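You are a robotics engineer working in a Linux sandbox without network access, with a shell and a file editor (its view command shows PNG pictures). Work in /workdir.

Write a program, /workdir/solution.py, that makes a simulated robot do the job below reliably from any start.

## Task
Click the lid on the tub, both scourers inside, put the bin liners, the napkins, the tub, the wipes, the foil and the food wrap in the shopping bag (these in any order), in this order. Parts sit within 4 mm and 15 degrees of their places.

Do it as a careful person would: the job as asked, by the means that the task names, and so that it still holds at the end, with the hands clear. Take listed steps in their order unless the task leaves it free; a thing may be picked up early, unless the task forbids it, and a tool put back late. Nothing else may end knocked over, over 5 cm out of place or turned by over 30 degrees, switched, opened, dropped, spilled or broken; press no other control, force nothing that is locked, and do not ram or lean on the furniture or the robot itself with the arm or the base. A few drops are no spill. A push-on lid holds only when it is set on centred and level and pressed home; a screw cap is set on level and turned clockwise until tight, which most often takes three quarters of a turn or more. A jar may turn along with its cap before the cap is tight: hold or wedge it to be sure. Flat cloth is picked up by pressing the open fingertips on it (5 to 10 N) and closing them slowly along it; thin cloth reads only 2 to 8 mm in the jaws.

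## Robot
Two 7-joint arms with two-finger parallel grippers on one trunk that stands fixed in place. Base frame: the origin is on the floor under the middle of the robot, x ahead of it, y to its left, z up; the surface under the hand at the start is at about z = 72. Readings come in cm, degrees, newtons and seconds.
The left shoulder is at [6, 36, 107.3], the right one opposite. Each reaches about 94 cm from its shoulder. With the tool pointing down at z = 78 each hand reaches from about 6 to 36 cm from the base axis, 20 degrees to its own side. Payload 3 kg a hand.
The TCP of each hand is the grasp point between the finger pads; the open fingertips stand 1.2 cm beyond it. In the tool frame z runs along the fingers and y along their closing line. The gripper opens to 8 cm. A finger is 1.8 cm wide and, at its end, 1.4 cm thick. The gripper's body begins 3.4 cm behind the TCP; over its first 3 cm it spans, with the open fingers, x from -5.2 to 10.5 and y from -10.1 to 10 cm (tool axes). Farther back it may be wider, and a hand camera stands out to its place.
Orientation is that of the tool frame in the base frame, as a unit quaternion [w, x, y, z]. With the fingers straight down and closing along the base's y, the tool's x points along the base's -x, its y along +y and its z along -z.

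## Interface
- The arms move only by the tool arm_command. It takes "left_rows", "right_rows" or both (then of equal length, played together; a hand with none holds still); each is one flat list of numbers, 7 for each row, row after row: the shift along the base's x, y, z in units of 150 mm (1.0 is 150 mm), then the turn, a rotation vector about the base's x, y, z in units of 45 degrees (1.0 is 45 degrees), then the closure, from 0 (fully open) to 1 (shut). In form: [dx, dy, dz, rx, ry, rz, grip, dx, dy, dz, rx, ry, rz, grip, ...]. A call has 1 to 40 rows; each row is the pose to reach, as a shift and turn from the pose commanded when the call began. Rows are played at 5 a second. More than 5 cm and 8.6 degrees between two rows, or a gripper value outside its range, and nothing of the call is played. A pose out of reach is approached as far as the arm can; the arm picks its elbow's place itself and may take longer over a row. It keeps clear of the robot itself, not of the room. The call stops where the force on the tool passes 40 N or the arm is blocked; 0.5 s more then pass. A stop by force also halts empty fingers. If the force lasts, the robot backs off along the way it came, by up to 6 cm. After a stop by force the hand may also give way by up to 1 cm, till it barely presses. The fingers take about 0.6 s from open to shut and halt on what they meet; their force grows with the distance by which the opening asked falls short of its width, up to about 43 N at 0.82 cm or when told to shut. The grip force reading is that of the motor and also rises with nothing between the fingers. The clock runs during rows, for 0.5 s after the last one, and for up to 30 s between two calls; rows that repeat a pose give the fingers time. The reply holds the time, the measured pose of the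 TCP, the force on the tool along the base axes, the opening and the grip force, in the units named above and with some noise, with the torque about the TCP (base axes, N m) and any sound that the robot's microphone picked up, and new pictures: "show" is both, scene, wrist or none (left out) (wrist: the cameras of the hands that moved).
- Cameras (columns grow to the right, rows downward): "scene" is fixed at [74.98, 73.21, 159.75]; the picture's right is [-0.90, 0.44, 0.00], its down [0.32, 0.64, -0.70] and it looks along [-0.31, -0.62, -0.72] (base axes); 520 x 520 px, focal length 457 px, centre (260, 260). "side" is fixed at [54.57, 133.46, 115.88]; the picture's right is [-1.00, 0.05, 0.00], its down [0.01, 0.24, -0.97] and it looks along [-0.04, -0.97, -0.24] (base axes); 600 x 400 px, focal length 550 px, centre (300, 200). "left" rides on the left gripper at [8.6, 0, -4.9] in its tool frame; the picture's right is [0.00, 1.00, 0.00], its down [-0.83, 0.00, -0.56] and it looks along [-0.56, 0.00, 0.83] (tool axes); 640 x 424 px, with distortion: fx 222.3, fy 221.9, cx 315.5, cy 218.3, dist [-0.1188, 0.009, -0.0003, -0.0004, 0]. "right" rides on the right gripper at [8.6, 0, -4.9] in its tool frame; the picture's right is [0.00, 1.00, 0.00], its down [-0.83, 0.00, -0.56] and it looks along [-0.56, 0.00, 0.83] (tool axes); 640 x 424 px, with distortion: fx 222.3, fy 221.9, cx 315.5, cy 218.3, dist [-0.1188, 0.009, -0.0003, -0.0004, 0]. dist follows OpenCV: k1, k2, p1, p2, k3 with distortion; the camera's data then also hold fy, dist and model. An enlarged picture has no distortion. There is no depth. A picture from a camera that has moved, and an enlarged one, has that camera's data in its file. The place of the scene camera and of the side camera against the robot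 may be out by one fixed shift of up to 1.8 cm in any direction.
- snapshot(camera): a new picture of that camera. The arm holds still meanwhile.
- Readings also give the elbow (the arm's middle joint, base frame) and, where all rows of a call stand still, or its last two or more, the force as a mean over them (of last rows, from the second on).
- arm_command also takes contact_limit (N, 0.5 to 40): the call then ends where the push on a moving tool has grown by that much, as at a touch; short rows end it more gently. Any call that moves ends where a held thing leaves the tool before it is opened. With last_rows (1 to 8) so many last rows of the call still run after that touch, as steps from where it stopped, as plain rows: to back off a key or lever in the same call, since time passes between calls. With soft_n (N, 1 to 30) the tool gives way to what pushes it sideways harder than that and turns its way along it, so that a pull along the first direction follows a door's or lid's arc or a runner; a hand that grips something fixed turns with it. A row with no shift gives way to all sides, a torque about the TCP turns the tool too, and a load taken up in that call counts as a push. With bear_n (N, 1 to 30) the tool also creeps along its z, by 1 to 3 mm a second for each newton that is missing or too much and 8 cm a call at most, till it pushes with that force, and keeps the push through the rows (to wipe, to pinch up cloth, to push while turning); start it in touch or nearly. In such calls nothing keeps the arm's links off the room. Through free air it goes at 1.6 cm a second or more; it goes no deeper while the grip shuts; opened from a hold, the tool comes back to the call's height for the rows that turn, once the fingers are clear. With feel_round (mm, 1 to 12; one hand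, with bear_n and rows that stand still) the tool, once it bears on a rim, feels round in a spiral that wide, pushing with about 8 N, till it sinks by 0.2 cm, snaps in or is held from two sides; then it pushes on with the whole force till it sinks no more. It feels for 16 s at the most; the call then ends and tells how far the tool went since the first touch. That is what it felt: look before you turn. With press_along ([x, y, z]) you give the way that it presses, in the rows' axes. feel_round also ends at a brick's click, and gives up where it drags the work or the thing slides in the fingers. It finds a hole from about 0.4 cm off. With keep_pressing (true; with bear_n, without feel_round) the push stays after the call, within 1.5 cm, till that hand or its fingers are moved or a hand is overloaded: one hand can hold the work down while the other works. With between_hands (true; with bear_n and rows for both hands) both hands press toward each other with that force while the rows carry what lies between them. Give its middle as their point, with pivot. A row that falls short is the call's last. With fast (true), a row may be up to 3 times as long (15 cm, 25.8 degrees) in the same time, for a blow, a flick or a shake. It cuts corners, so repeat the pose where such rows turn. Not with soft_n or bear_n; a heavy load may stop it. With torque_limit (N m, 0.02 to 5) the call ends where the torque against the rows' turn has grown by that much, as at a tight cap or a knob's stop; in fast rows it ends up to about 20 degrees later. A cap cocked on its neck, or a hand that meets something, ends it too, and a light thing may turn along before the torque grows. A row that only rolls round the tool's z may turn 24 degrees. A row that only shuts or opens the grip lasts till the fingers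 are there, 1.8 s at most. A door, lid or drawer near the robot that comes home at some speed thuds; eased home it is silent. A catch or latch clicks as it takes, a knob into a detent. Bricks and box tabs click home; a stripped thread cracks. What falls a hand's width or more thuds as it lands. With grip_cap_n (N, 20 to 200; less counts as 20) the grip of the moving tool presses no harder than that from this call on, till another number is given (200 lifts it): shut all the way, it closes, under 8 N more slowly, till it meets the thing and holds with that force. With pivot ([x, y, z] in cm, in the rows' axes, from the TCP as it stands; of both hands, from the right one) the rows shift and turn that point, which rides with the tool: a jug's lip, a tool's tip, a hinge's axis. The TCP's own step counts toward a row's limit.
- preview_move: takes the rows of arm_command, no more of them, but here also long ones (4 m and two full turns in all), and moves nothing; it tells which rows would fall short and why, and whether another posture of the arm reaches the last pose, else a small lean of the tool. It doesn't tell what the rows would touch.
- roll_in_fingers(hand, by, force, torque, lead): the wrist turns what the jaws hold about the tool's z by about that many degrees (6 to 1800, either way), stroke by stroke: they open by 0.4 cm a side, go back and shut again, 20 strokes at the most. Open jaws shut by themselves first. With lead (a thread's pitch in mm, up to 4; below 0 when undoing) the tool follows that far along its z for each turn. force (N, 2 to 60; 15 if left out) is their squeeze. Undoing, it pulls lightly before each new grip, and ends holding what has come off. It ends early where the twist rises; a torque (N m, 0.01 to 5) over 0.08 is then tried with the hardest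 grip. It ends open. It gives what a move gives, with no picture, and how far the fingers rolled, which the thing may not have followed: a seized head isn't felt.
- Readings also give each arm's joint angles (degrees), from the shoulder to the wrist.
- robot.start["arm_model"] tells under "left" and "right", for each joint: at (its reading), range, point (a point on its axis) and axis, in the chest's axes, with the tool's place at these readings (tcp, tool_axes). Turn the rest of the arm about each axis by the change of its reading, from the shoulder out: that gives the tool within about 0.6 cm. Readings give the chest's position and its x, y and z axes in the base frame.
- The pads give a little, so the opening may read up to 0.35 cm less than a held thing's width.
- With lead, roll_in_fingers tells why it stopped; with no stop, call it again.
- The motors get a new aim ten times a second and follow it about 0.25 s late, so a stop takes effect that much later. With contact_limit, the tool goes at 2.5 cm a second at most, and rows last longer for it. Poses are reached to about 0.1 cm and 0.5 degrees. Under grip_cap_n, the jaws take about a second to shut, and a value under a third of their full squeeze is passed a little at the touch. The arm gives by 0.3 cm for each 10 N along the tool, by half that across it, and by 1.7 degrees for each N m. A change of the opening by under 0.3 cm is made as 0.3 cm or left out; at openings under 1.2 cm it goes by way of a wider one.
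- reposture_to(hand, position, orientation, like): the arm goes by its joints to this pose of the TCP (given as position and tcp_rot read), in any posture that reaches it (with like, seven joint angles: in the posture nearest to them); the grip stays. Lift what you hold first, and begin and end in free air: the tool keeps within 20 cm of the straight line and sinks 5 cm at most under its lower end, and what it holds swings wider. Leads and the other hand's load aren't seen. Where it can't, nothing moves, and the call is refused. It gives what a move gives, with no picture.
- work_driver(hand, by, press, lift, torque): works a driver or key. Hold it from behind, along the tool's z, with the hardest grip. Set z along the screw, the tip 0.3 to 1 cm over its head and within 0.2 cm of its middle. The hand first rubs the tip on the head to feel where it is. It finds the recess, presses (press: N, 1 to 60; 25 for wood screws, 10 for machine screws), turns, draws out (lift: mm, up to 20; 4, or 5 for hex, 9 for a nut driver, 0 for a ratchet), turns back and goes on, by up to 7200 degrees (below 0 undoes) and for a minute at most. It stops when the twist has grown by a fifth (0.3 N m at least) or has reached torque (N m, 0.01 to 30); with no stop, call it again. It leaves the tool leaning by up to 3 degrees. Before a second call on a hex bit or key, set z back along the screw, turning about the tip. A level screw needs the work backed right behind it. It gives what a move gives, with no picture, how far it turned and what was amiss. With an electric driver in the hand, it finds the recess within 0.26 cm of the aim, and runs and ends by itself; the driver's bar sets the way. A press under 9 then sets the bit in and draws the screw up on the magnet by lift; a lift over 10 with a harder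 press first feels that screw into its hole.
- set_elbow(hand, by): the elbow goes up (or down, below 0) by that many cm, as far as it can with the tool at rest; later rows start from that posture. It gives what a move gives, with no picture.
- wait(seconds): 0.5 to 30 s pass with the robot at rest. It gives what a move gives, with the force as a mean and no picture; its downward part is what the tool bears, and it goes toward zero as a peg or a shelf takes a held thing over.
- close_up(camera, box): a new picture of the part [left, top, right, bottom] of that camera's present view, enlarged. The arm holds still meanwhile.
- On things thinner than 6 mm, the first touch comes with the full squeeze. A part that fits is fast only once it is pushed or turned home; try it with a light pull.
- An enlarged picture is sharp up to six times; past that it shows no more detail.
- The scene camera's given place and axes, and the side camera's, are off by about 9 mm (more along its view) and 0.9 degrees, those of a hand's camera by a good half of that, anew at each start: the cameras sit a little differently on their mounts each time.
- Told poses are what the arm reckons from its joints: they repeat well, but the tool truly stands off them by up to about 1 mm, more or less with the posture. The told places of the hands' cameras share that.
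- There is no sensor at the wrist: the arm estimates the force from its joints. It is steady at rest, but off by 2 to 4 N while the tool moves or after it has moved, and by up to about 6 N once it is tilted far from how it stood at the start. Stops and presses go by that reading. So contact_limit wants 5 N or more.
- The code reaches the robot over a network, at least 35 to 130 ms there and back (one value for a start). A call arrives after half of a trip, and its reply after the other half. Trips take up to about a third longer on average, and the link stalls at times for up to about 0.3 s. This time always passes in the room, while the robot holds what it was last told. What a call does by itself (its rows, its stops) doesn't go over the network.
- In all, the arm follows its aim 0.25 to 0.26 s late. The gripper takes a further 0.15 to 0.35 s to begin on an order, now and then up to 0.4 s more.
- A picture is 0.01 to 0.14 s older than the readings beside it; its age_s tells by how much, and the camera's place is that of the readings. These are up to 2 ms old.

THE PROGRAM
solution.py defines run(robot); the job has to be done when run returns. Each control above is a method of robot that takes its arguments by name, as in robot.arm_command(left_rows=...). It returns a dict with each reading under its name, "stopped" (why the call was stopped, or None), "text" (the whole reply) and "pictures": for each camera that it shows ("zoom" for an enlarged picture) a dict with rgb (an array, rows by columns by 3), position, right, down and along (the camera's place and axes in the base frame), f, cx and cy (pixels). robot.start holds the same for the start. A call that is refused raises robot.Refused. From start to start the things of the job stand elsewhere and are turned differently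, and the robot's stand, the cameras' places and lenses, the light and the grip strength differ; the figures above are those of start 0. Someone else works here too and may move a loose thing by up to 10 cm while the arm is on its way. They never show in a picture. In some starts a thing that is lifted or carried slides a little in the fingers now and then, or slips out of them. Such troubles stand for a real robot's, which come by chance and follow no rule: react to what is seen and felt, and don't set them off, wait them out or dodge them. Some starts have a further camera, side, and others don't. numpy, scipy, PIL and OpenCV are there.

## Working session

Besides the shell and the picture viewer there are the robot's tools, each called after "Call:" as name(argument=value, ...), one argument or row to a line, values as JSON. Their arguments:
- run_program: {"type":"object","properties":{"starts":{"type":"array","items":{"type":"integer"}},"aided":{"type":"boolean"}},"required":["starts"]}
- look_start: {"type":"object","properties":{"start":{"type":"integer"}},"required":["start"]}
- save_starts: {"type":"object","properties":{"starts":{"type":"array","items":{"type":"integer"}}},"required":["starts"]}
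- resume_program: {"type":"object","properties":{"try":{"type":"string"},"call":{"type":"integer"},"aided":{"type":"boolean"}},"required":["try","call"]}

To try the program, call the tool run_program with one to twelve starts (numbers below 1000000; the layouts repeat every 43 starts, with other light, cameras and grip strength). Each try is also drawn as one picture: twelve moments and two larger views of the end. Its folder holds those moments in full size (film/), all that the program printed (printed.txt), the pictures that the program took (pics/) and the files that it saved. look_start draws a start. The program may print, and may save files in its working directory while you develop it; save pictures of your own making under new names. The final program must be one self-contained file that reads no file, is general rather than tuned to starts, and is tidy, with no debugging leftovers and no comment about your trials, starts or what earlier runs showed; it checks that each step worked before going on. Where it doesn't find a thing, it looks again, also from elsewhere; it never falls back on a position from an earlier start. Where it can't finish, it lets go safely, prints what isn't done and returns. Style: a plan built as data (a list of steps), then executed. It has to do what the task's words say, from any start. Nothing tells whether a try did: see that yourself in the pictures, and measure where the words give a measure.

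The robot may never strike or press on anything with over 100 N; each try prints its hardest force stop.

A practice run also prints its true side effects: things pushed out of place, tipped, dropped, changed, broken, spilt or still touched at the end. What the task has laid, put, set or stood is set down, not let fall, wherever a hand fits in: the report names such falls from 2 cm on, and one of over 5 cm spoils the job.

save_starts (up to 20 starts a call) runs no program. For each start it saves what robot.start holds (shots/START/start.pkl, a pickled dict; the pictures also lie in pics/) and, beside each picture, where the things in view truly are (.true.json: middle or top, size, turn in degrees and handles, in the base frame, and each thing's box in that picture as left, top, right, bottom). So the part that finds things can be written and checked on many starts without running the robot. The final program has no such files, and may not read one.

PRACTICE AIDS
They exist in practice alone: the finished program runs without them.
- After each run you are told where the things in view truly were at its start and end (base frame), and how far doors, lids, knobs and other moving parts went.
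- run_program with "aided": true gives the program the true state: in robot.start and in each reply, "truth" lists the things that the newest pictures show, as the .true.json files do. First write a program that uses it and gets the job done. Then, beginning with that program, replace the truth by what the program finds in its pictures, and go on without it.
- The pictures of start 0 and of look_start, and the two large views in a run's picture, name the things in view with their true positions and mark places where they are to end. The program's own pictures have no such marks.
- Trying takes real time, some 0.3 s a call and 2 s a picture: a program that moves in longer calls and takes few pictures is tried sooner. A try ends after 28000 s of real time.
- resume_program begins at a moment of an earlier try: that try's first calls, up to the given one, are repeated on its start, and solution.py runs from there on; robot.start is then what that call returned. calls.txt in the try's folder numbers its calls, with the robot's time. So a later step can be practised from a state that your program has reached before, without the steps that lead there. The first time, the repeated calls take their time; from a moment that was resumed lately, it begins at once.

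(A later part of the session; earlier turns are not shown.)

```bash
cd /workdir && cat src/f_job.py
```

```text
# --------------------------------------------------------------------------- the job

TRIES = 5
LID_LEAD = 0.35


@dataclass(frozen=True)
class Load:
    """The thing in the working hand."""
    name: str
    solid: Solid
    grip: Grip


class Job:
    def __init__(self, robot):
        self.robot = robot
        self.world = World()
        self.arms = Arms(robot)
        self.planner = Planner(self.world, self.arms)
        self.eyes = Eyes(robot, self.world, self.arms)
        self.load = None
        self.round = 0      # how often the present step has been tried before

    # ---- getting about and finding things

    def approach(self, choose):
        """Go to the way that choose(last choice) gives, looking and choosing anew until it holds."""
        arms, way = self.arms, None
        for _ in range(8):
            last, way = way, choose(way)
            if way is None:
                return None
            hand, here = way.hand, arms.pose[way.hand]
            looked, in_bag = last and last.hand == hand, way.goal and way.goal.in_bag
            if looked and not in_bag and here.is_near(last.hover, 1.0, 5) and way.end.is_near(last.end, 1.0, 5):
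                way = replace(way, high=last.high, hover=last.hover)
            lookout = way.high if in_bag else way.hover
            if looked and here.is_near(lookout, 2.0, 10):
                arms.go(hand, lookout)
                arms.way = way
                return way
            if looked and here.is_near(way.high, 6.0, 20):
                arms.go(hand, way.high, lookout)
                arms.way = way
            elif (hand == arms.working and arms.way and lookout is way.hover
                  and self.planner.is_clear(hand, here, way.hover, self.load)):
                arms.go(hand, way.hover)
                arms.way = way
            else:
                arms.travel(hand, way.high)
                if not self.load:
                    arms.open(hand, MAX_OPENING)
            self.eyes.observe(hand, self.load)
        raise Setback('the place keeps changing')

    def look_round(self, targets, height, is_enough, slant=0.45):
        """Look down at one point after another, each time from a new side, till it is enough."""
        cameras = []
        for target in targets:
            if is_enough():
                break
            self.arms.leave()
            view = self.planner.viewpoint(target, height, slant, cameras)
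            if view:
                self.arms.travel(*view)
                cameras.append(self.eyes.observe(view[0]))
        return is_enough()

    def find(self, name):
        """Where the thing lies; one that has been lost is looked for, first where it was."""
        def is_found():
            return world.knows(name) or name not in world.unbagged()

        world = self.world
        if not world.knows(name) and not self.load:
            targets = [world.table.outer([x, y, 0]) for y, x in product((32, -32, 48, -48, 0), (-14, 14))]
            if name in world.loose:
                last = world.loose[name].centre * [1, 1, 0] + TABLE_Z * UP
                targets = [last] * 3 + sorted(targets, key=lambda target: np.linalg.norm(target - last))
                if world.bag.distance(last) < 3:
                    self.look_into_bag(is_found)
            height, slant = ((38, 0.45), (30, 0.15), (45, 0.6))[self.round % 3]
            self.look_round(targets, height, is_found, slant)
        if world.knows(name):
            return world.loose[name]
        if name in SLOTS and world.is_lost(name) and world.bag.distance(world.loose[name].centre) < -1:
            world.pack(name, world.rested_in_bag(replace(world.loose.pop(name), doubt=UNCHECKED), 1.0)[0])
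            raise Setback(f'no sign of the {name}, lost over the bag, on the table: counted as in the bag')
        raise Setback(f'no sign of the {name} on the table')

    def inspect(self, name):
        """Place the thing exactly, from close by; on a later try afresh and at another slant."""
        loose, solid = self.world.loose, self.find(name)
        if self.round:
            loose[name] = replace(solid, doubt=UNCHECKED)
        self.look_round([solid.centre] * 2, 30, lambda: name not in loose or loose[name].doubt < 0.3,
                        slant=0.15 * (1 + self.round % 3))
        return self.find(name)

    def look_into_bag(self, is_enough):
        return self.look_round([self.world.bag.centre] * 3, 45, is_enough, slant=0.15)

    # ---- taking and setting down

    def take(self, name, goals, limit=np.inf):
        """Take the thing in a grip that also serves one of the goals(); False if there is none."""
        def choose(last):
            self.find(name)
            return self.planner.transfer(name, goals(), limit, last)

        way = self.approach(choose)
        if way is None:
            return False
        if not self.descend(way, name):
            raise Setback(f'the hand met something over the {name}', name)
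        if not self.arms.clasp(way.hand, KINDS[name]):
            raise Setback(f'the fingers missed the {name}', name)
        self.world.drooping = None
        solid = self.world.loose.pop(name)
        self.load = Load(name, solid, way.grip.carrying(solid))
        self.arms.play(way.hand, [way.end.raised(0.7), way.end.towards(way.near, 0.55), way.near])
        self.check_load()
        self.arms.go(way.hand, way.hover, step=2.0)
        return True

    def descend(self, way, name):
        """Lower the open fingers round the thing, after a last look; returns whether nothing was in the way."""
        self.arms.open(way.hand, way.opening)
        self.arms.go(way.hand, way.near, step=2.5)
        if self.round == 0 and self.eyes.has_moved(way.hand, name):
            raise Setback(f'the place of the {name} has changed', name)
        return self.arms.feel(way.hand, way.end) < 0.35

    def check_load(self):
        if not self.arms.holds(self.arms.working):
            raise Setback(f'the {self.load.name} slipped out')
        if self.load.name == 'closed tub' and not self.is_latched():
            raise Setback('the lid came off')

    def bring(self, goals):
        """Carry the load to just over one of the goals(); returns the way, or None."""
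        hand = self.arms.working

        def choose(_):
            self.check_load()
            return self.planner.placement(self.load.name, hand, self.load.grip, goals())

        way = self.approach(choose)
        if way:
            self.arms.go(hand, way.hover, way.near, way.end.shifted(1.5 * UP), step=2.5)
            self.check_load()
        return way

    def release(self, way, below):
        """Lower the load till it touches or is that far below its place, let go and draw back."""
        self.arms.feel(way.hand, way.end.shifted(-below * UP), step=0.25)
        self.arms.open(way.hand, way.opening)
        self.load = None
        self.arms.go(way.hand, way.near, step=1.5)
        self.arms.go(way.hand, way.hover, step=2.5)

    def set_down(self, goals):
        """Set the load down at one of the goals(); False if the hand can reach none."""
        name = self.load.name
        way = self.bring(goals)
        if way is None:
            return False
        there = replace(way.goal.solid, doubt=UNCHECKED)
        if way.goal.in_bag:
            self.world.pack(name, there)
        else:
            self.world.loose[name] = there
        self.release(way, -0.1 if KINDS[name].tilt else 0.6 if way.goal.in_bag else 0.1)
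        if way.goal.in_bag:
            self.arms.leave()
        self.eyes.observe(way.hand)
        return True

    def put_aside(self):
        load = self.load
        here = load.grip.held(load.solid, self.arms.pose[self.arms.working])
        spots = self.planner.free_spots(load.name, here, tuple(SHOULDERS))
        if not self.set_down(lambda: spots) and not self.set_down(lambda: [Goal(load.solid)]):
            raise Setback(f'there is no free place for the {load.name}')

    def make_handy(self, name, hands):
        """Move the thing to where one of the hands has free access: carry it, or else push or roll it."""
        spots = self.planner.free_spots(name, self.inspect(name), hands)
        plan = None if self.take(name, lambda: spots, limit=12.0) else self.planner.shove(name)
        if plan is None:
            if not self.load and not self.take(name, lambda: spots):
                raise Setback(f'no hand can get at the {name}', name)
            if not self.set_down(lambda: spots):
                self.put_aside()
            return
        way, stroke, gain = plan
        self.arms.travel(way.hand, way.high)
        self.arms.open(way.hand, way.opening)
        self.arms.way = way
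        self.arms.go(way.hand, way.hover, way.near, step=2.5)
        if self.arms.feel(way.hand, way.end) < 0.8:
            self.arms.feel(way.hand, way.end.shifted(stroke), step=0.5, force=15)
            self.world.loose[name] = replace(self.world.loose[name].shifted(gain), doubt=UNCHECKED)
            self.arms.go(way.hand, self.arms.pose[way.hand].shifted(6 * UP - 0.5 * unit(stroke)), step=2.0)
            self.arms.way = None
        self.arms.leave()
        self.eyes.observe(way.hand)

    def fetch(self, name, goals):
        """Get the thing into a hand that can take it to one of the goals()."""
        for _ in range(4):
            if self.take(name, goals, limit=7.0):
                return
            grip = Grip(0.0, self.find(name).size[2] / 2 - KINDS[name].depth, 0.0)
            able = [hand for hand in SHOULDERS
                    if next(self.planner.ways_to_put(name, hand, grip, goals()), None)] or list(SHOULDERS)
            if any(self.planner.is_handy(name, self.find(name), hand) for hand in able):
                break
            self.make_handy(name, able)
        if not self.take(name, goals):
            raise Setback(f'no hand can take the {name} to its place', name)

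    def bring_to_tub(self, name, goals):
        """Get the tub into the open, and the thing to just over one of the goals() on it."""
        for _ in range(4):
            tub = self.find('tub')
            if not any(self.planner.is_handy('tub', tub, hand) for hand in SHOULDERS):
                self.make_handy('tub', tuple(SHOULDERS))
        self.fetch(name, goals)
        way = self.bring(goals)
        if way is None:
            raise Setback('the tub is out of reach')
        return way

    # ---- the steps of the plan

    def survey(self):
        world = self.world
        for hand in SHOULDERS:
            self.eyes.observe(hand, picture=None if self.arms.working else self.robot.start['pictures'][hand])
        if not self.look_round([vec(50, y, TABLE_Z) for y in (0, 25, -25)], 50, lambda: world.table):
            raise Setback('no sign of the table')
        targets = [world.table.outer([x, y, 0]) for x, y in product((-9, 9), (0, 20, -20, 40, -40))]
        if not self.look_round(targets, 45, lambda: world.bag, slant=0.15):
            raise Setback('no sign of the bag')
        self.look_into_bag(lambda: world.bag.doubt < 0.5)
        for side in (-1, 1):
            self.look_round([world.table.outer([0, 33 * side, 0])], 45, lambda: False)

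    def is_bag_found(self):
        return self.world.bag

    def find_things(self):
        for name in self.world.unbagged():
            self.find(name)

    def are_things_found(self):
        return all(name in self.world.loose for name in self.world.unbagged())

    def seat_scourer(self, _):
        def pockets():
            self.find('tub')
            return [Goal(world.pocket(end).shifted(0.5 * UP), beside=('tub',))
                    for end in (1, -1) if end not in world.seated.values()]

        world = self.world
        name = next(name for name in SCOURERS if name not in world.seated)
        way = self.bring_to_tub(name, pockets)
        world.lose(name, way.goal.solid)
        self.release(way, 0.0)
        self.eyes.observe(way.hand)
        self.look_round([way.goal.solid.centre] * 3, 26, lambda: name in world.seated or world.loose[name].doubt < 0.25)

    def are_seated(self, number):
        return len(self.world.seated) >= number

    def set_lid_on(self):
        """Lay the lid on the tub, a little off along it so that a known end sinks over the neck."""
        def seat():
            tub = self.find('tub')
            if not self.are_seated(len(SCOURERS)):
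                raise Setback('a scourer is not in its pocket')
            return [Goal(KINDS['lid'].at(*tub.outer([LID_LEAD, 0, 0])[:2], tub.yaw, tub.top), beside=('tub',))]

        way = self.bring_to_tub('lid', seat)
        self.world.cover()
        self.arms.sounds.clear()
        self.release(way, -0.08)
        self.eyes.observe(way.hand)

    def is_covered(self):
        return self.world.covered

    def over_tub(self, depth):
        """Bring a hand upright over the covered tub; returns its way down to that depth."""
        way = self.approach(lambda _: self.planner.first_followable(
            self.planner.ways_straight_down('closed tub', self.find('closed tub'), SHOULDERS, depth)))
        if way is None:
            raise Setback('the tub is out of reach')
        return way

    def click_lid(self):
        """Work the loose lid home from either end; one that lies askew or will not go is taken off again."""
        for direction in (-1, 1):
            way = self.over_tub(2.3)
            if not self.descend(way, 'closed tub'):
                self.arms.go(way.hand, way.near, way.hover, step=2.5)
                break
            self.slide_lid(way, direction)
            self.press_lid(way)
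            if self.is_latched():
                self.eyes.observe(way.hand)
                return
        way = self.over_tub(0.5)
        if not self.descend(way, 'closed tub') or not self.arms.clasp(way.hand, KINDS['lid']):
            raise Setback('the fingers missed the loose lid', 'closed tub')
        self.hold_bare_lid()
        self.arms.go(way.hand, way.near, way.hover, step=2.0)
        raise Setback('the lid does not click')

    def slide_lid(self, way, direction):
        """Centre the lid on the tub between the jaws, then slide it till it drags the tub along."""
        arms, hand, kind, tub = self.arms, way.hand, KINDS['closed tub'], self.world.loose['closed tub']
        arms.clasp(hand, kind)
        arms.open(hand, 6.3)
        upper = way.end.shifted(1.6 * UP)
        arms.go(hand, upper, step=1.0)
        arms.clasp(hand, kind)
        slide = direction * 0.9 * heading(tub.yaw)
        arms.go(hand, upper.shifted(slide + 0.05 * UP), step=0.25)
        arms.open(hand, 6.6)
        self.world.loose['closed tub'] = replace(tub.shifted(slide), doubt=UNCHECKED)

    def press_lid(self, way):
        arms, hand, tub = self.arms, way.hand, self.world.loose['closed tub']
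        top = replace(way.end, at=tub.outer([0, 0, tub.size[2] / 2 + FINGERTIP]))
        arms.go(hand, top.shifted(1.5 * UP), step=1.5)
        arms.open(hand, 3.0)
        arms.go(hand, top.shifted(0.6 * UP), step=0.5)
        for force in (24, 36):
            if not self.is_latched():
                arms.feel(hand, top.shifted(-1.5 * UP), step=0.12, force=force)
                arms.go(hand, top.shifted(0.9 * UP), step=0.5)
        arms.go(hand, way.hover, step=2.5)
        arms.open(hand, MAX_OPENING)

    def hold_bare_lid(self):
        """Note that the hand has the lid without the tub."""
        self.world.uncover()
        lid = self.world.loose.pop('lid')
        self.load = Load('lid', lid, Grip(0.0, lid.size[2] / 2 - KINDS['lid'].depth, 0.0))

    def is_latched(self):
        return self.world.covered and self.arms.sounds[-1:] == ['snap']

    def look_at_handles(self):
        self.world.drooping = None
        self.look_into_bag(lambda: self.world.drooping is not None)

    def fold_handle_out(self):
        world, arms = self.world, self.arms
        world.bag = replace(world.bag, doubt=UNCHECKED)
        self.look_at_handles()
        if not world.drooping:
            return
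        plan = self.planner.handle_arc(world.drooping[0])
        if plan is None:
            raise Setback('no hand reaches the handle')
        hand, (above, pinch, *arc, clear) = plan
        arms.travel(hand, above)
        arms.open(hand, 5.6)
        arms.go(hand, pinch, step=2.5)
        arms.shut(hand)
        arms.play(hand, [pose for a, b in zip([pinch] + arc, arc) for pose in between(a, b, 2.0, 7.0)])
        arms.open(hand, MAX_OPENING)
        arms.go(hand, clear, step=2.5)
        world.bag = replace(world.bag, doubt=UNCHECKED)
        self.look_at_handles()

    def is_opening_free(self):
        return self.world.drooping == [] or not self.world.loose

    def put_in_bag(self, name):
        """Set the thing down in its place; one that has fallen into the bag is taken up again for that."""
        def places():
            return self.planner.bag_goals(name, leeway=self.round)

        if not self.world.is_in_bag(self.find(name)):
            self.fetch(name, places)
        elif self.round == TRIES - 1 or not self.take(name, places):
            self.world.pack(name, self.world.loose.pop(name))
            print(f'Fallen into the bag, where no hand gets at it: the {name}')
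            return
        if not self.set_down(places):
            raise Setback(f'there is no way into the bag for the {name} in this grip')
        self.look_at_handles()
        if not self.look_into_bag(lambda: self.world.packed[name].doubt < UNCHECKED):
            print(f'Set down in the bag, but not to be made out there: the {name}')

    def is_bagged(self, name):
        return name in self.world.packed

    # ---- carrying the plan out

    def recover(self):
        """After a setback: hold nothing, stand clear and see what has happened."""
        arms, world, hand, load = self.arms, self.world, self.arms.working, self.load
        if hand is None:
            return
        if load and (not arms.holds(hand) or load.name == 'closed tub' and not self.is_latched()):
            world.lose(load.name, load.grip.held(load.solid, arms.pose[hand]))
            self.load = None
            if arms.holds(hand):
                self.hold_bare_lid()
        if self.load:
            self.put_aside()
        arms.open(hand, max(arms.width(hand), arms.way.opening) if arms.way else MAX_OPENING)
        arms.leave()
        arms.open(hand, MAX_OPENING)
        self.eyes.observe(hand)

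    def withdraw(self):
        """Park the working hand; anything still in it is first lowered onto what lies beneath."""
        arms, hand = self.arms, self.arms.working
        if hand is None:
            return
        if self.load:
            arms.feel(hand, arms.pose[hand].level_with(TABLE_Z + FINGERTIP), step=0.5)
            arms.open(hand, MAX_OPENING)
            self.load = arms.way = None
        arms.leave()
        arms.go(hand, PARKED[hand])

    def attempt(self, action, *arguments):
        """Whether the action ran through. Any fault counts as a setback, so that a load is still set down."""
        try:
            action(self, *arguments)
            return True
        except Exception as setback:
            print(f'Setback: {setback}')
            suspect = getattr(setback, 'suspect', None)
            if suspect in self.world.loose:
                self.world.lose(suspect, self.world.loose[suspect])
            return False

    def carry_out(self, plan):
        """Work on the first step that is not done till none is left; returns those not done."""
        def undone():
            return [step for step in plan if not step.is_done(self, *step.arguments)]

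        tries = Counter()
        while True:
            step = next((step for step in undone() if step.vital or tries[step] < TRIES), None)
            if step is None or tries[step] == TRIES:
                return undone()
            self.round = tries[step]
            tries[step] += 1
            if not self.attempt(step.action, *step.arguments):
                if not any(self.attempt(Job.recover) for _ in range(TRIES)):
                    return undone()


@dataclass(frozen=True)
class Step:
    title: str
    action: object
    is_done: object
    arguments: tuple = ()
    vital: bool = True      # whether the later steps have to wait for it


PLAN = [
    Step('find the bag', Job.survey, Job.is_bag_found),
    Step('find the things', Job.find_things, Job.are_things_found, vital=False),
    Step('seat the first scourer', Job.seat_scourer, Job.are_seated, (1,)),
    Step('seat the second scourer', Job.seat_scourer, Job.are_seated, (2,)),
    Step('set the lid on the tub', Job.set_lid_on, Job.is_covered),
    Step('click the lid home', Job.click_lid, Job.is_latched),
    Step('fold the handles out of the way', Job.fold_handle_out, Job.is_opening_free, vital=False),
    *(Step(f'bag the {name}', Job.put_in_bag, Job.is_bagged, (name,), vital=False) for name in SLOTS),
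]


def run(robot):
    job = Job(robot)
    undone = job.carry_out(PLAN)
    if undone and not job.load:
        # What was hemmed in or hidden may be free, now that other things are gone.
        undone = job.carry_out(PLAN)
    job.attempt(Job.withdraw)
    print('Not done: ' + '; '.join(step.title for step in undone) if undone else 'Done.')
```

```bash
cd /workdir && cat src/d_arms.py src/b_world.py
```

```text
# --------------------------------------------------------------------------- moving

GRIP_FORCE = 20
TOUCH_FORCE = 8
HOLDING_FORCE = 1.2
FIRM_FORCE = 2.2
PARKED = {'left': Pose(vec(32, 48, 134), 0.0), 'right': Pose(vec(32, -48, 134), 0.0)}
READY = {'left': Pose(vec(50, 25, 118), 0.0), 'right': Pose(vec(50, -25, 118), 0.0)}
EASY_JOINTS = [0, 0, 0, 110, 0, 75, 0]


class Arms:
    """Turns poses into rows and keeps the latest readings."""

    def __init__(self, robot):
        self.robot = robot
        self.closure = dict.fromkeys(SHOULDERS, 0.0)
        self.working = None     # the hand in use
        self.way = None         # the way that it has come down
        self.pose = {}
        self.sounds = []
        self.read(robot.start)

    def read(self, reply):
        self.reply = reply
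        for line in reply['text'].splitlines():
            if line.startswith('heard'):
                self.sounds += re.findall('snap|pop', line)
        for hand in SHOULDERS:
            w, x, y, z = reply[hand + '_tcp_rot']
            turn = Rotation.from_quat([x, y, z, w]) * Rotation.from_matrix(FINGERS_DOWN.T)
            yaw, roll, pitch = turn.as_euler('ZXY', degrees=True)
            self.pose[hand] = Pose(vec(*reply[hand + '_position']), yaw, pitch, roll).wound(hand)

    def width(self, hand):
        return self.reply[hand + '_grip_width']

    def holds(self, hand):
        return self.reply[hand + '_finger_force'] > HOLDING_FORCE and self.width(hand) > 3.0

    def is_wound(self, hand):
        return abs(self.reply[hand + '_joint angles'][2]) > 60

    def rows(self, hand, poses):
        start = self.pose[hand]
        rows, last = [], np.zeros(3)
        for pose in poses:
            turn = Rotation.from_matrix(pose.axes @ start.axes.T).as_rotvec(degrees=True)
            if np.linalg.norm(turn - last) > 180:
                turn -= 360 * unit(turn)
            rows += [*(pose.at - start.at) / 15, *turn / 45, self.closure[hand]]
            last = turn
        return {hand + '_rows': [float(value) for value in rows]}

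    def can_follow(self, hand, poses):
        """Whether that arm can go through the poses, if need be with the other parked or itself unwound."""
        path, last = [], self.pose[hand]
        for pose in poses:
            path += between(last, pose, np.inf, 70.0)
            last = pose
        try:
            verdict = self.robot.preview_move(**self.rows(hand, path))['text']
        except self.robot.Refused:
            return False
        if 'other arm' in verdict and hand != self.working:
            self.use(hand)
            return self.can_follow(hand, poses)
        if 'another posture' in verdict and self.is_wound(hand) and not self.holds(hand):
            self.unwind(hand)
            return self.can_follow(hand, poses)
        return 'fall short' not in verdict

    def play(self, hand, poses, **options):
        """Play one row for each pose; returns why the arm stopped early, or None."""
        while poses:
            reach = [abs(pose.yaw - self.pose[hand].yaw) < 150 for pose in poses[:40]] + [False]
            batch = max(1, reach.index(False))
            self.read(self.robot.arm_command(**self.rows(hand, poses[:batch]), **options))
            stopped = self.reply['stopped']
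            if stopped and 'left the tool' in stopped and self.holds(hand):
                batch = 1 + np.argmin([sum(pose.away_from(self.pose[hand])) for pose in poses[:batch]])
                poses.insert(batch, poses[batch - 1])
            elif stopped:
                return stopped
            poses = poses[batch:]
        return None

    def move(self, hand, *poses, step=4.5, **options):
        """Go through the poses, easing into each; returns why the arm stopped early, or None."""
        path, last = [], self.pose[hand]
        for pose in poses:
            distance, turn = last.away_from(pose)
            needed = max(distance / step, turn / 7.0)
            if distance < 0.03 and turn < 0.2:
                continue
            for rows in count(1):
                pace = np.minimum(1.0, 0.5 * np.minimum(np.arange(rows) + 1, rows - np.arange(rows)))
                if pace.sum() >= needed:
                    break
            path += [last.towards(pose, t) for t in pace.cumsum() / pace.sum()]
            last = pose
        return self.play(hand, path, **options)

    def go(self, hand, *poses, step=4.5):
        """Move through free air."""
        stopped = self.move(hand, *poses, step=step)
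        if stopped:
            raise Setback(f'the {hand} hand stopped: {stopped}')

    def feel(self, hand, pose, step=0.35, force=TOUCH_FORCE):
        """Move slowly till the pose or a touch; returns how far short of the pose the hand is."""
        self.move(hand, pose, step=step, contact_limit=force)
        return self.pose[hand].away_from(pose)[0]

    def open(self, hand, opening):
        closure = float(np.clip(1 - opening / MAX_OPENING, 0, 1))
        if abs(closure - self.closure[hand]) > 0.02:
            self.closure[hand] = closure
            self.play(hand, [self.pose[hand]] * 2, grip_cap_n=GRIP_FORCE)

    def shut(self, hand):
        self.closure[hand] = 1.0
        self.play(hand, [self.pose[hand]] * 4, grip_cap_n=GRIP_FORCE)
        return self.width(hand)

    def clasp(self, hand, kind):
        """Close on a thing, only so far on one that gives; returns whether it is held."""
        if kind.squeeze is None:
            return abs(self.shut(hand) - kind.size[1] + 0.2) < 0.8
        self.open(hand, min(self.width(hand), kind.size[1] + 0.5))
        for further in (0.0, 0.4, 0.8):
            self.open(hand, kind.size[1] - kind.squeeze - further)
            if self.reply[hand + '_finger_force'] > FIRM_FORCE:
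                break
        return self.holds(hand)

    def leave(self):
        """Bring the working hand back up to the travel height, the way it came down."""
        hand = self.working
        if hand and self.pose[hand].at[2] < TRAVEL_Z - 1:
            pose = self.pose[hand]
            ahead = self.way.poses[-2::-1] if self.way else [pose.level_with(TRAVEL_Z)]
            self.go(hand, *[p for p in ahead if p.at[2] > pose.at[2] + 0.2], step=3.5)
        self.way = None

    def use(self, hand):
        """Make way for that hand by parking the other."""
        if hand != self.working:
            self.leave()
            other = 'left' if hand == 'right' else 'right'
            self.go(other, PARKED[other])
            self.working = hand

    def travel(self, hand, pose):
        self.use(hand)
        self.leave()
        self.go(hand, pose)

    def unwind(self, hand):
        """Take the twist out of the upper arm, high in free air."""
        self.travel(hand, READY[hand])
        self.read(self.robot.reposture_to(hand=hand, position=self.reply[hand + '_position'],
                                          orientation=self.reply[hand + '_tcp_rot'], like=EASY_JOINTS))
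        if self.is_wound(hand):
            raise Setback(f'the {hand} arm does not unwind')


# --------------------------------------------------------------------------- the things

@dataclass(frozen=True)
class Kind:
    size: tuple
    depth: float            # how far under its top the TCP takes it
    roll: bool = False
    squeeze: float = None   # how far the jaws press into a thing that gives
    tilt: float = 0.0       # how far off level it is carried
    fins: float = 0.0       # the length of its flat ends, which neither bear nor give a hold
    period: int = 180       # the turn after which it looks the same

    def at(self, x, y, yaw, bottom=TABLE_Z):
        return Solid(vec(x, y, bottom + self.size[2] / 2), yaw, vec(*self.size), self.roll)


KINDS = {
    'tub': Kind((10.8, 5.8, 2.1), 0.5),
    'lid': Kind((10.8, 5.8, 2.9), 0.7, squeeze=0.25),
    'closed tub': Kind((10.8, 5.8, 4.4), 0.8, squeeze=0.25, tilt=15.0),
    'first scourer': Kind((4.2, 4.2, 3.4), 0.8),
    'second scourer': Kind((4.2, 4.2, 3.4), 0.8),
    'bin liners': Kind((8.5, 5.2, 5.2), 2.0, roll=True),
    'napkins': Kind((11.0, 5.6, 4.2), 1.4, squeeze=1.2),
    'wipes': Kind((12.7, 5.9, 3.3), 1.3, squeeze=1.2, fins=2.0),
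    'foil': Kind((21.5, 4.2, 4.2), 0.9, period=360),
    'food wrap': Kind((21.0, 4.2, 4.2), 1.5, roll=True, period=360),
}
SCOURERS = ('first scourer', 'second scourer')
POCKET_OFFSET = 2.38        # of each pocket from the middle of the tub
POCKET_FLOOR = 0.4
TABLE = Kind((55.0, 120.0, 0.0), 0.0)
BAG = Kind((22.0, 32.0, 18.0), 0.0)
BAG_FLOOR = 0.3
HANDLE_SIZE = vec(13.6, 14.4, 6.0)
TRAVEL_Z = 98.0
# A slot is x, y and heading in the bag's frame, and the height of its layer. The hand is nearly
# as wide as the bag, so the things lie crosswise in three layers about the middle. The tub
# comes last, since a push on it or on what it lies on can spring its lid.
SLOTS = {
    'food wrap': (0.5, -6.9, 39, 0.0),
    'bin liners': (-2.8, 8.0, 44, 0.0),
    'foil': (0.0, 0.8, 42, 0.0),
    'wipes': (0.8, -4.7, 170, 4.2),
    'napkins': (4.1, 2.6, 0, 4.2),
    'closed tub': (1.2, -1.0, 45, 8.4),
}


class Setback(Exception):
    """Something went wrong that another try may put right; a suspect is a thing to find anew."""

    def __init__(self, message, suspect=None):
        super().__init__(message)
        self.suspect = suspect


@dataclass
class World:
    """What the robot believes about the table."""
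    table: Solid = None
    bag: Solid = None
    loose: dict = field(default_factory=dict)       # things on the table, or fallen into the bag
    packed: dict = field(default_factory=dict)      # things put in the bag, in the bag's frame
    seated: dict = field(default_factory=dict)      # scourers in the tub: -1 or 1, the end
    covered: bool = False                           # whether the lid lies on the tub
    drooping: list = None                           # handles over the opening, if known: 1 near, -1 far

    def knows(self, name):
        return name in self.loose and self.loose[name].doubt < LOST

    def lose(self, name, near):
        """The thing is to be looked for; till it is found, its last place is kept clear of."""
        self.loose[name] = replace(KINDS[name].at(*near.centre[:2], near.yaw), doubt=LOST)

    def cover(self):
        tub = self.loose.pop('tub')
        self.loose.pop('lid', None)
        self.loose['closed tub'] = KINDS['closed tub'].at(*tub.centre[:2], tub.yaw)
        self.covered = True

    def uncover(self):
        whole = self.loose.pop('closed tub')
        self.lose('tub', whole)
        self.lose('lid', whole)
        self.covered = False

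    def unbagged(self):
        """The names of the things that should be lying about or be in a hand."""
        merged = ('tub', 'lid') if self.covered else ('closed tub',)
        return [name for name in KINDS if name not in (*merged, *self.seated, *self.packed)]

    def pocket(self, end):
        """Where a scourer sits in that end of the tub."""
        tub = self.loose['tub']
        return KINDS[SCOURERS[0]].at(*tub.outer([end * POCKET_OFFSET, 0, 0])[:2], tub.yaw, tub.bottom + POCKET_FLOOR)

    def is_lost(self, name):
        return name in self.loose and not self.knows(name)

    def from_bag(self, solid):
        return replace(solid, centre=self.bag.outer(solid.centre), yaw=solid.yaw + self.bag.yaw)

    def pack(self, name, solid):
        self.packed[name] = replace(solid, centre=self.bag.inner(solid.centre),
                                    yaw=solid.yaw - self.bag.yaw)

    def contents(self):
        return [self.from_bag(solid) for solid in self.packed.values()]

    def handles(self):
        """The room that the handles take when both hang outwards."""
        reach = (BAG.size[0] + HANDLE_SIZE[0]) / 2
        return [self.from_bag(Solid(vec(side * reach, 0, 7.5), 0.0, HANDLE_SIZE)) for side in (-1, 1)]

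    def furniture(self):
        """The sill along the table's far edge and the window behind it, with a margin."""
        edge = self.table.size[0] / 2
        return [Solid(self.table.outer([edge + start + 20, 0, 0]), self.table.yaw, vec(40, 400, 2 * height))
                for start, height in ((0.4, 4.6), (5.4, 150.0))]

    def others(self, *names):
        solids = [solid for name, solid in self.loose.items() if name not in names]
        if 'tub' in self.loose and 'tub' not in names:
            solids += [self.pocket(end) for end in self.seated.values()]
        return solids

    def obstacles(self, *names):
        bag = self.contents() if 'bag' in names else [replace(self.bag, size=self.bag.size + 0.6)]
        return self.others(*names) + bag + self.furniture()

    def is_in_bag(self, solid):
        return self.room_in_bag(solid.surface(50.0)) > -1.5

    def is_on_wall(self, solid):
        """Whether the solid lies across a wall of the bag, which it then holds down."""
        return gap(solid.surface(), [self.bag]) < -1.0 and not self.is_in_bag(solid)

    def on_table(self, solid, margin):
        corners = self.table.inner(solid.surface(50.0))[:, :2]
        return (np.abs(corners) < self.table.size[:2] / 2 - margin).all()

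    def room_in_bag(self, points):
        """Least distance from the points under the rim to the bag's walls."""
        inside = self.bag.inner(points[points[:, 2] < self.bag.top + 0.5])
        return (self.bag.size[:2] / 2 - 0.1 - np.abs(inside[:, :2])).min(initial=5.0)

    def rested_in_bag(self, solid, unevenness):
        """The solid lowered onto what is in the bag, and how far its middle is from tipping."""
        under = solid.outer(solid.size * shell((-0.5, 0.5), (-0.5, 0.5), (0.0, 0.0), 0.06))
        heights = np.full(len(under), TABLE_Z + BAG_FLOOR)
        for name, other in zip(self.packed, self.contents()):
            on_fin = np.abs(other.inner(under)[:, 0]) > other.size[0] / 2 - KINDS[name].fins
            heights = np.maximum(heights, other.height_at(under) - 0.6 * other.size[2] * on_fin)
        support = cv2.convexHull(under[heights > heights.max() - unevenness, :2].astype(np.float32))
        margin = cv2.pointPolygonTest(support, tuple(solid.centre[:2]), True)
        return solid.shifted(UP * (heights.max() - solid.bottom)), margin
```

```bash
cd /workdir && cat src/c_planner.py
```

```text
# --------------------------------------------------------------------------- planning

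@dataclass(frozen=True)
class Grip:
    """How the hand sits on a level thing: along it, over its middle, and leaning."""
    along: float
    rise: float
    pitch: float
    tilt: float = 0.0       # how much further the hand leans once the thing is lifted

    def carrying(self, solid):
        """The grip on a level stand-in for the tilted thing, which reaches as low as its low end."""
        along, _, rise = about(1, self.tilt) @ vec(self.along, 0, self.rise)
        return Grip(along, rise + solid.size[0] / 2 * np.sin(np.radians(abs(self.tilt))), self.pitch + self.tilt)

    def offset(self, yaw, roll):
        return about(2, yaw) @ about(0, roll) @ vec(self.along, 0, self.rise)

    def pose(self, solid, yaw, roll=0.0):
        return Pose(solid.centre + self.offset(yaw, roll), yaw, self.pitch, roll)

    def held(self, solid, pose):
        """Where the solid is with the hand at that pose."""
        return replace(solid, centre=pose.at - self.offset(pose.yaw, pose.roll), yaw=pose.yaw)


@dataclass(frozen=True, eq=False)
class Goal:
    """A place for a thing; `beside` names the things that it is meant to touch there."""
    solid: Solid
    cost: float = 0.0
    in_bag: bool = False
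    beside: tuple = ()


@dataclass(frozen=True, eq=False)
class Way:
    """Four poses that lead from the travel height down to a thing or its place."""
    cost: float
    hand: str
    high: Pose
    hover: Pose
    near: Pose
    end: Pose
    opening: float
    grip: Grip = None
    goal: Goal = None

    @property
    def poses(self):
        return [self.high, self.hover, self.near, self.end]


SHIFTS = (0.0, 1.2, -1.2, 3.0, -3.0, 5.0, -5.0)
PITCHES = (0, 15, -15, 28, -28, 34, 40, 50)
ASKEW = list(product((0, 24, -24, 12, -12), (0, 12, -12)))       # turns and rolls off square to a box
ROLLS = (0, 10, -10, 20, -20, 29, -29)
SIDESTEPS = [vec(0, 0, 0)] + [8.0 * heading(angle) for angle in range(0, 360, 45)]
ROLLING_STROKE, ROLLING_GAIN = 8.0, 2.7      # a stroke over the top of a roll, and how far that rolls it
# The way of the fingers that fold a handle out: distance inside its wall, height and lean of the hand.
# Close to the shoulder the hand has to lean, and so to end higher. It must not turn: a twisted strap snags.
HANDLE_LIFT = [(14.5, 100, 20), (14.5, 85.4, 20), (10, 93, 18)]
HANDLE_ENDINGS = ([(4, 97.5, 14), (-2, 98, 10), (-7, 95, 5), (-10, 91, 0), (-11, 88, 0), (-9, 102, 0)],
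                  [(4, 97.5, 22), (-2, 98, 30), (-6.5, 96.8, 37), (-10, 94.5, 42), (-5, 102, 42)])


def tightness(clearance, least=0.05):
    return 4.0 * max(0.0, 1.2 - clearance) ** 2 if clearance > least else np.inf


def effort(hand, poses):
    strain = max(pose.strain(hand) for pose in poses)
    return 2.0 * strain ** 6 if strain < 1.0 else np.inf


def cheapest_first(rough, work_out, limit=np.inf):
    """Yield (cost, result) by rising cost, working out no more options than that takes.

    Rough is a list, or a rising stream, of (part of the cost, option); work_out gives (the rest, result).
    """
    heap = []
    if isinstance(rough, list):
        rough = sorted(rough, key=itemgetter(0))
    for order, (part, option) in enumerate(chain(rough, [(np.inf, None)])):
        while heap and heap[0][0] <= part:
            yield heapq.heappop(heap)[::2]
        if part >= limit:
            return
        rest, result = work_out(option)
        if part + rest < limit:
            heapq.heappush(heap, (part + rest, order, result))


def between(start, end, spacing=3.5, angle=15.0):
    distance, turn = start.away_from(end)
    steps = int(np.ceil(max(distance / spacing, turn / angle, 1.0)))
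    return [start.towards(end, (i + 1) / steps) for i in range(steps)]


class Planner:
    """Chooses hands, grips and ways that stay clear of everything the world knows of."""

    def __init__(self, world, arms):
        self.world, self.arms = world, arms

    def detour(self, hand, pose):
        distance, turn = self.arms.pose[hand].away_from(pose.wound(hand))
        return 0.004 * distance + 0.002 * turn

    def swept(self, hand, poses, opening, load=None):
        """Points of the hand, and of the (grip, solid) that it holds, at all the poses."""
        points = [part for pose in poses for part in (pose.body(hand), pose.fingers(opening))]
        if load:
            points += [load[0].held(load[1], pose).surface() for pose in poses]
        return np.vstack(points)

    def crowding(self, points, ignored):
        """Cost of coming close to things; the bag gives a little, where nothing else will do."""
        off_bag = gap(points, [self.world.bag]) - 0.3
        return max(tightness(gap(points, self.world.obstacles('bag', *ignored))),
                   -0.3 * off_bag if 'bag' in ignored else tightness(off_bag, least=-1.6))

    def brushing(self, points):
        """Cost of coming close to the handles, which give way."""
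        depth = 0.0
        for handle in self.world.handles():
            level = handle.inner(points[(points[:, 2] > handle.bottom) & (points[:, 2] < handle.top + 3)])
            depth = (handle.size[:2] / 2 + 1.0 - np.abs(level[:, :2])).min(1).max(initial=depth)
        return 0.5 * depth + 0.1 * depth ** 2

    def way_down(self, hand, end, opening, ignored, load=None):
        """The best way from the travel height to a pose near the table."""
        def work_out(option):
            step, unwind = option
            near = replace(end.raised(3.6), pitch=end.pitch + (load[0].tilt if load else 0.0))
            hover = replace(near, at=near.at + 3.6 * UP + step, yaw=near.yaw - unwind)
            high = hover.level_with(TRAVEL_Z)
            poses = [end, near] + between(near, hover) + between(hover, high)
            cost = effort(hand, poses)
            if cost < np.inf:
                points = self.swept(hand, poses[2:], opening, load)
                cost += self.crowding(points, ignored) + 0.5 * self.brushing(end.body(hand))
                cost += 1.5 * self.brushing(self.swept(hand, [hover] + between(hover, high), opening, load))
            return cost, (high, hover, near, end)

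        twist = end.twist(hand)
        unwinds = (0.0, 20 * np.sign(twist)) if abs(twist) > 135 else (0.0,)
        rough = [(0.5 * step.any() + 0.04 * abs(unwind), (step, unwind)) for step in SIDESTEPS for unwind in unwinds]
        cost, poses = next(cheapest_first(rough, work_out), (np.inf, [end] * 4))
        return Way(cost, hand, *poses, opening)

    def way_on_table(self, hand, grip, solid, end, ignored):
        """The way to take a solid from the table or to set it down there."""
        skew = 0.0 if solid.size[0] == solid.size[1] else nearest_turn(end.yaw - solid.yaw, 0, 180)
        askew = np.radians(np.hypot(skew, 0 if solid.roll else end.roll))
        width = solid.size[1] / np.cos(askew) + 1.8 * np.tan(askew)
        body, fingers = end.body(hand), end.fingers(width)
        over_table = (fingers[:, 2].min() - TABLE_Z - 0.12) / max(0.01, np.sin(np.radians(abs(end.roll))))
        beside = gap(fingers, self.world.obstacles(*ignored))
        slack = min(1.3, (MAX_OPENING - width) / 2, beside / 2 + 0.1, over_table)
        clearance = min(gap(body, [solid]) + 0.4, body[:, 2].min() - TABLE_Z)
        cost = max(self.crowding(body, ignored), tightness(clearance)) + tightness(slack + 0.15)
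        if cost == np.inf or slack < 0.25:
            return Way(np.inf, hand, *[end] * 4, width)
        way = self.way_down(hand, end, width + 2 * slack, ignored, (grip, solid))
        return replace(way, cost=way.cost + cost, grip=grip)

    def way_in_bag(self, hand, grip, solid, end):
        """The way to set a solid down in the bag: in through the middle, then aside."""
        opening = solid.size[1] + 0.7
        contents = self.world.contents()
        body, fingers = end.body(hand), end.fingers(opening)
        outline = np.vstack([body, fingers, solid.surface()])
        clearance = min(self.world.room_in_bag(outline), gap(body, contents + [solid]) + 0.2,
                        gap(fingers, contents) + 0.4, body[:, 2].min() - TABLE_Z - BAG_FLOOR)
        if clearance < 0.05:
            return Way(np.inf, hand, *[end] * 4, opening)
        inward = (self.world.bag.centre - solid.centre) * [1, 1, 0]
        step = max((inward * part for part in (0.0, 0.15, 0.3)),
                   key=lambda step: self.world.room_in_bag(outline + step))
        clear_of = max([solid.bottom] + [other.top for other in contents])
        near = end.shifted(UP * max(2.0, clear_of + 0.8 - solid.bottom))
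        hover = near.shifted(step + UP)
        high = hover.level_with(TRAVEL_Z)
        cost = tightness(clearance) + effort(hand, [high, hover, end])
        return Way(cost, hand, high, hover, near, end, opening, grip)

    def way_to_fallen(self, hand, grip, solid, end):
        """The way to take a solid in the bag: like setting it down, but from higher and with wider jaws."""
        way = self.way_in_bag(hand, grip, solid, end)
        slack = np.clip(gap(end.fingers(solid.size[1]), self.world.contents()), 0.7, 2.0)
        return replace(way, hover=way.hover.shifted(4.0 * UP), near=way.near.shifted(1.5 * UP),
                       opening=solid.size[1] + slack)

    def ways_to_put(self, name, hand, grip, goals):
        """Ways to set down the thing as it is held, the best first."""
        def work_out(option):
            goal, flip, roll = option
            end = grip.pose(goal.solid, goal.solid.yaw + flip, roll).wound(hand)
            if end.strain(hand) > 1.0:
                return np.inf, None
            if goal.in_bag:
                way = self.way_in_bag(hand, grip, goal.solid, end)
            else:
                way = self.way_on_table(hand, grip, goal.solid, end, (name,) + goal.beside)
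            return way.cost + self.detour(hand, end), replace(way, goal=goal)

        rough = [(goal.cost + 0.01 * abs(roll), (goal, flip, roll))
                 for goal, flip in product(goals, (0, 180))
                 for roll in (ROLLS if goal.solid.roll and goal.in_bag else (0,))]
        return (replace(way, cost=cost) for cost, way in cheapest_first(rough, work_out))

    def ways_to_take(self, name, solid, exact=False, like=None, limit=np.inf):
        """Ways to take the thing, the best first; `like` keeps to the grip of an earlier way.

        A thing taken askew stays partly so in the jaws, which will not do where its place is to be exact.
        """
        def work_out(option):
            hand, grip, yaw, roll, skew = option
            end = replace(grip.pose(solid, yaw, roll), yaw=yaw + skew).wound(hand)
            if end.strain(hand) > 1.0:
                return np.inf, None
            if is_fallen:
                way = self.way_to_fallen(hand, grip, solid, end)
            else:
                way = self.way_on_table(hand, grip, solid, end, ignored)
            return way.cost + self.detour(hand, end), way

        kind, is_round, is_fallen = KINDS[name], name in SCOURERS, self.world.is_in_bag(solid)
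        ignored = (name, 'bag') if self.world.is_on_wall(solid) else (name,)
        yaws = range(0, 360, 30) if is_round else (solid.yaw, solid.yaw + 180)
        shifts = [shift for shift in SHIFTS if abs(shift) <= max(solid.size[0] / 2 - 2.45, 0)]
        pitches = [pitch for pitch in PITCHES if pitch >= 0 or solid.size[0] / 2 < CAMERA_AT[0]]
        styles = [(0.0, 0, kind.tilt), (0.0, 0, -kind.tilt)] if kind.tilt else list(product(shifts, pitches, (0.0,)))
        twists = [(0, 0)] if exact or is_round or is_fallen or kind.tilt else ASKEW
        if solid.roll:
            twists = list(product((0,) if exact else (0, 24, -24), ROLLS))
        rough = []
        for hand, (shift, pitch, tilt), (skew, roll) in product(SHOULDERS, styles, twists):
            askew = np.hypot(skew, 0 if solid.roll else roll)
            grip = Grip(shift, solid.size[2] / 2 - kind.depth + 0.3 * bool(askew), pitch, tilt)
            if like is None or (hand, grip) == (like.hand, like.grip):
                cost = 0.04 * abs(pitch) + 0.03 * abs(roll) + (0.3 + 0.75 * kind.fins) * abs(shift) + 0.15 * askew
                rough += [(cost + 0.3 * (hand != self.arms.working), (hand, grip, yaw, roll, skew)) for yaw in yaws]
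        return cheapest_first(rough, work_out, limit)

    def first_followable(self, ways, lead=()):
        """The first way that the arm can really follow; ways like a refused one are passed over."""
        refused = []
        for way in islice(ways, 60):
            if any(way.hand == other.hand and way.end.is_near(other.end, 8.0, 15.0) for other in refused):
                continue
            if self.arms.can_follow(way.hand, [*lead, *way.poses]):
                return way
            refused.append(way)
            if len(refused) == 6:
                break
        return None

    def transfer(self, name, goals, limit=np.inf, like=None):
        """The best way to take the thing such that it can go on to a goal, or None."""
        @lru_cache(maxsize=None)
        def onward(hand, grip):
            put = next(self.ways_to_put(name, hand, grip.carrying(solid), goals), None)
            return put.cost if put else np.inf

        solid, bound = self.world.loose[name], like.cost + 1.5 if like else limit
        takes = self.ways_to_take(name, solid, any(goal.in_bag or goal.beside for goal in goals), like, bound)
        for cost, take in islice(cheapest_first(takes, lambda way: (onward(way.hand, way.grip), way), bound), 12):
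            if self.arms.can_follow(take.hand, take.poses) and self.first_followable(
                    self.ways_to_put(name, take.hand, take.grip.carrying(solid), goals), take.poses + [take.high]):
                return replace(take, cost=cost)
        return self.transfer(name, goals, limit) if like else None

    def placement(self, name, hand, grip, goals):
        return self.first_followable(self.ways_to_put(name, hand, grip, goals))

    def ways_straight_down(self, name, solid, hands, depth):
        """Upright ways onto the middle of the solid, the best first."""
        grip = Grip(0.0, solid.size[2] / 2 - depth, 0.0)
        ends = [(hand, grip.pose(solid, solid.yaw + flip).wound(hand)) for hand in hands for flip in (0, 180)]
        ways = [self.way_on_table(hand, grip, solid, end, (name,)) for hand, end in ends if end.strain(hand) < 1]
        return sorted((way for way in ways if way.cost < np.inf),
                      key=lambda way: way.cost + self.detour(way.hand, way.end))

    def bag_goals(self, name, leeway):
        """Steady places in the bag: close to the thing's slot (leeway 0), round about it (1) or anywhere (2)."""
        solid, (x, y, yaw, height) = KINDS[name].at(0, 0, 0), SLOTS[name]
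        steps = range(-3, 4) if leeway else (0, 1, -1)
        places = [(x + 0.8 * i, y + 0.8 * j, yaw + 7 * k) for i, j, k in product(steps, repeat=3)]
        if leeway > 1:
            places = product(np.arange(-4.5, 5, 1.5), np.arange(-9, 9.1, 1.5), range(0, 180, 15))
        goals = []
        for u, v, angle in places:
            there = self.world.from_bag(replace(solid, centre=vec(u, v, 0), yaw=angle))
            clearance = self.world.room_in_bag(there.surface(50.0))
            if clearance < 0.2:
                continue
            there, margin = self.world.rested_in_bag(there, 1.8 if KINDS[name].tilt else 0.35)
            over = max(0.0, there.bottom - TABLE_Z - BAG_FLOOR - height)
            off = np.hypot(u - x, v - y) + 0.1 * abs(nearest_turn(angle, yaw, 180) - yaw)
            cost = min(1.2 * off, 3.0) + over + tightness(margin / 1.6)
            if cost < np.inf and there.top < self.world.bag.top - 1:
                goals.append(Goal(there, cost, in_bag=True))
        if not goals and leeway < 2:
            return self.bag_goals(name, leeway + 1)
        return sorted(goals, key=lambda goal: goal.cost)[:60]

    def is_handy(self, name, solid, hand):
        """Whether that hand can come straight down on the solid with room to spare."""
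        return any(way.cost < 1.5 and way.end.strain(hand) < 0.8
                   for way in self.ways_straight_down(name, solid, [hand], KINDS[name].depth))

    def free_spots(self, name, solid, hands):
        """Places on the table, near where the solid is, that are handy for one of the hands."""
        def work_out(there):
            free = (self.world.on_table(there, 2.5)
                    and gap(there.surface(), self.world.obstacles(name)) > 2.5
                    and any(self.is_handy(name, there, hand) for hand in hands))
            return (0.0 if free else np.inf), there

        table = self.world.table
        xs, ys = (np.arange(-half + 6, half - 5, 4.0) for half in table.size[:2] / 2)
        rough = []
        for x, y, yaw in product(xs, ys, range(0, 180, 30)):
            there = replace(solid, centre=table.outer([x, y, solid.size[2] / 2]), yaw=yaw)
            rough.append((0.04 * np.linalg.norm((there.centre - solid.centre)[:2]), there))
        return [Goal(there, cost) for cost, there in islice(cheapest_first(rough, work_out), 80)]

    def pushing_pose(self, name, side, turn, pitch):
        """The pose and opening that push the thing towards that side: from behind, or from inside the tub."""
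        solid = self.world.loose[name]
        depth, face = solid.size[1::-1] if side % 180 else solid.size[:2]
        height = solid.size[2] * 0.85 if solid.roll else max(2.3, solid.size[2] * 0.6)
        pose = Pose(solid.centre, solid.yaw + turn, pitch).level_with(TABLE_Z + height)
        if name == 'tub' and not self.world.seated and turn % 180:
            return pose.shifted(0.022 * pitch * heading(pose.yaw) - 0.3 * UP), 3.4
        opening = 0.5 if (turn - side) % 180 else min(4.8, face - 3.0)
        fingers, direction = pose.fingers(opening), heading(solid.yaw + side)
        ahead = (fingers[fingers[:, 2] < solid.top + 0.4] - pose.at) @ direction
        return pose.shifted(-(depth / 2 + ahead.max(initial=0.0) + 0.25) * direction), opening

    def rolling_pose(self, name, side, turn, pitch):
        """The pose and opening from which the fingertips, drawn over a roll, roll it towards that side."""
        solid, opening = self.world.loose[name], 3.0
        pose, direction = Pose(solid.centre, solid.yaw + turn, pitch), heading(solid.yaw + side)
        lowest = min(pose.fingers(opening), key=itemgetter(2))
        behind = solid.size[1] / 2 + (lowest - solid.centre) @ direction
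        return pose.shifted((solid.top - 0.25 - lowest[2]) * UP - behind * direction), opening

    def shove(self, name):
        """A way down to the thing, a stroke that makes it easier to take, and how far it follows; or None."""
        world, solid = self.world, self.world.loose[name]

        @lru_cache(maxsize=None)
        def onward(side, length):
            there = solid.shifted(length * heading(solid.yaw + side))
            outline = there.surface(1.5)
            if length and not (world.on_table(there, 1.0) and gap(outline, [world.bag] + world.furniture()) > 0.2):
                return np.inf
            jostling = max(0.0, 0.5 - gap(outline, world.others(name)))
            return 2.0 * jostling + next(self.ways_to_take(name, there), (np.inf,))[0]

        def work_out(option):
            hand, end, opening, side, length, rolling = option
            stroke, gain = np.outer((ROLLING_STROKE, ROLLING_GAIN) if rolling else (length, length),
                                    heading(solid.yaw + side))
            body = end.body(hand)
            points = np.vstack([body, end.fingers(opening)])
            passed = np.vstack([points + stroke * part for part in (0.0, 0.5, 1.0)] + [points + stroke + 6 * UP])
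            cost = effort(hand, [end.shifted(stroke)]) + 0.3 * self.crowding(passed, (name,))
            cost += 0.3 * tightness(min(body[:, 2].min() - TABLE_Z - 0.3, gap(body, [solid])))
            if cost == np.inf or not onward(side, length) < onward(0, 0.0) - 1.0:
                return np.inf, None
            way = self.way_down(hand, end, opening, (name,))
            return cost + 0.5 * way.cost + onward(side, length), (way, stroke, gain)

        rough, quarters = [], range(0, 360, 90)
        for side, turn, pitch, rolling in product(quarters, quarters, (0, 15, -15, 25, -25, 35), (False, True)):
            if rolling and not (solid.roll and side % 180 and turn % 180):
                continue
            end, opening = (self.rolling_pose if rolling else self.pushing_pose)(name, side, turn, pitch)
            for hand, length in product(SHOULDERS, (4.0, 6.0, 8.5, 11.5)):
                if end.strain(hand) < 1.0:
                    cost = 0.02 * abs(pitch) + 0.15 * length + 1.5 * (opening < 1 or rolling)
                    rough.append((cost, (hand, end.wound(hand), opening, side, length, rolling)))
        for _, (way, stroke, gain) in islice(cheapest_first(rough, work_out), 8):
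            if self.arms.can_follow(way.hand, way.poses + [way.end.shifted(stroke)]):
                return way, stroke, gain
        return None

    def handle_arc(self, wall):
        """A hand and the poses that swing the handle of that wall from over the opening to outside."""
        bag = replace(self.world.bag, yaw=self.world.bag.yaw + 90 - 90 * wall)
        rough = []
        for hand, side, pitch, (cost, ending) in product(SHOULDERS, (1, -1), (0, 20, -20), enumerate(HANDLE_ENDINGS)):
            start = Pose(bag.centre, bag.yaw + 90 * side, pitch, 20 * side).wound(hand)
            poses = [replace(start, at=bag.outer([x - bag.size[0] / 2, 0, z - bag.centre[2]]), roll=lean * side)
                     for x, z, lean in HANDLE_LIFT + ending]
            rough.append((cost + effort(hand, poses) + 0.1 * abs(pitch) + self.detour(hand, poses[0]), (hand, poses)))
        options = (option for _, option in cheapest_first(rough, lambda option: (0.0, option)))
        return next((option for option in options if self.arms.can_follow(*option)), None)

    def viewpoint(self, target, height, slant, avoid):
        """A hand and a pose that look down at the target, away from earlier camera places."""
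        rough = []
        for hand, back, yaw in product(SHOULDERS, (0.15, 0.3, 0.45, 0.6), range(0, 360, 30)):
            camera = vec(target[0], target[1], TABLE_Z + height) - back * height * heading(yaw)
            pose = Pose(camera - about(2, yaw) @ FINGERS_DOWN @ CAMERA_AT, yaw).wound(hand)
            cost = effort(hand, [pose]) + 4 * abs(back - slant) + 2 * self.detour(hand, pose)
            cost += 0.3 * (hand != self.arms.working)
            cost += sum(0.15 * max(0.0, 20.0 - np.linalg.norm(camera - other)) for other in avoid)
            rough.append((cost, (hand, pose, camera)))

        def work_out(option):
            hand, pose, camera = option
            cost = 0.0
            if self.world.table:
                cost += tightness(gap(pose.body(hand), self.world.furniture()) - 2.0)
            if self.world.bag and self.world.bag.distance(target) > 0:
                sight = camera + np.linspace(0, 0.9, 30)[:, None] * (target - camera)
                cost += 1.5 * max(0.0, 2.0 - gap(sight, [self.world.bag]))
                cost += 0.4 * max(0.0, 2.0 - gap(sight, self.world.handles()))
            return cost, (hand, pose)

        options = (option for _, option in islice(cheapest_first(rough, work_out), 8))
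        return next(((hand, pose) for hand, pose in options if self.arms.can_follow(hand, [pose])), None)

    def is_clear(self, hand, start, end, load):
        """Whether the hand may go straight from one pose to the other."""
        poses = between(start, end)
        points = self.swept(hand, poses, self.arms.width(hand), load and (load.grip, load.solid))
        return (effort(hand, poses) < np.inf and gap(points, self.world.obstacles()) > 1.0
                and gap(points, self.world.handles()) > 0.5)
```

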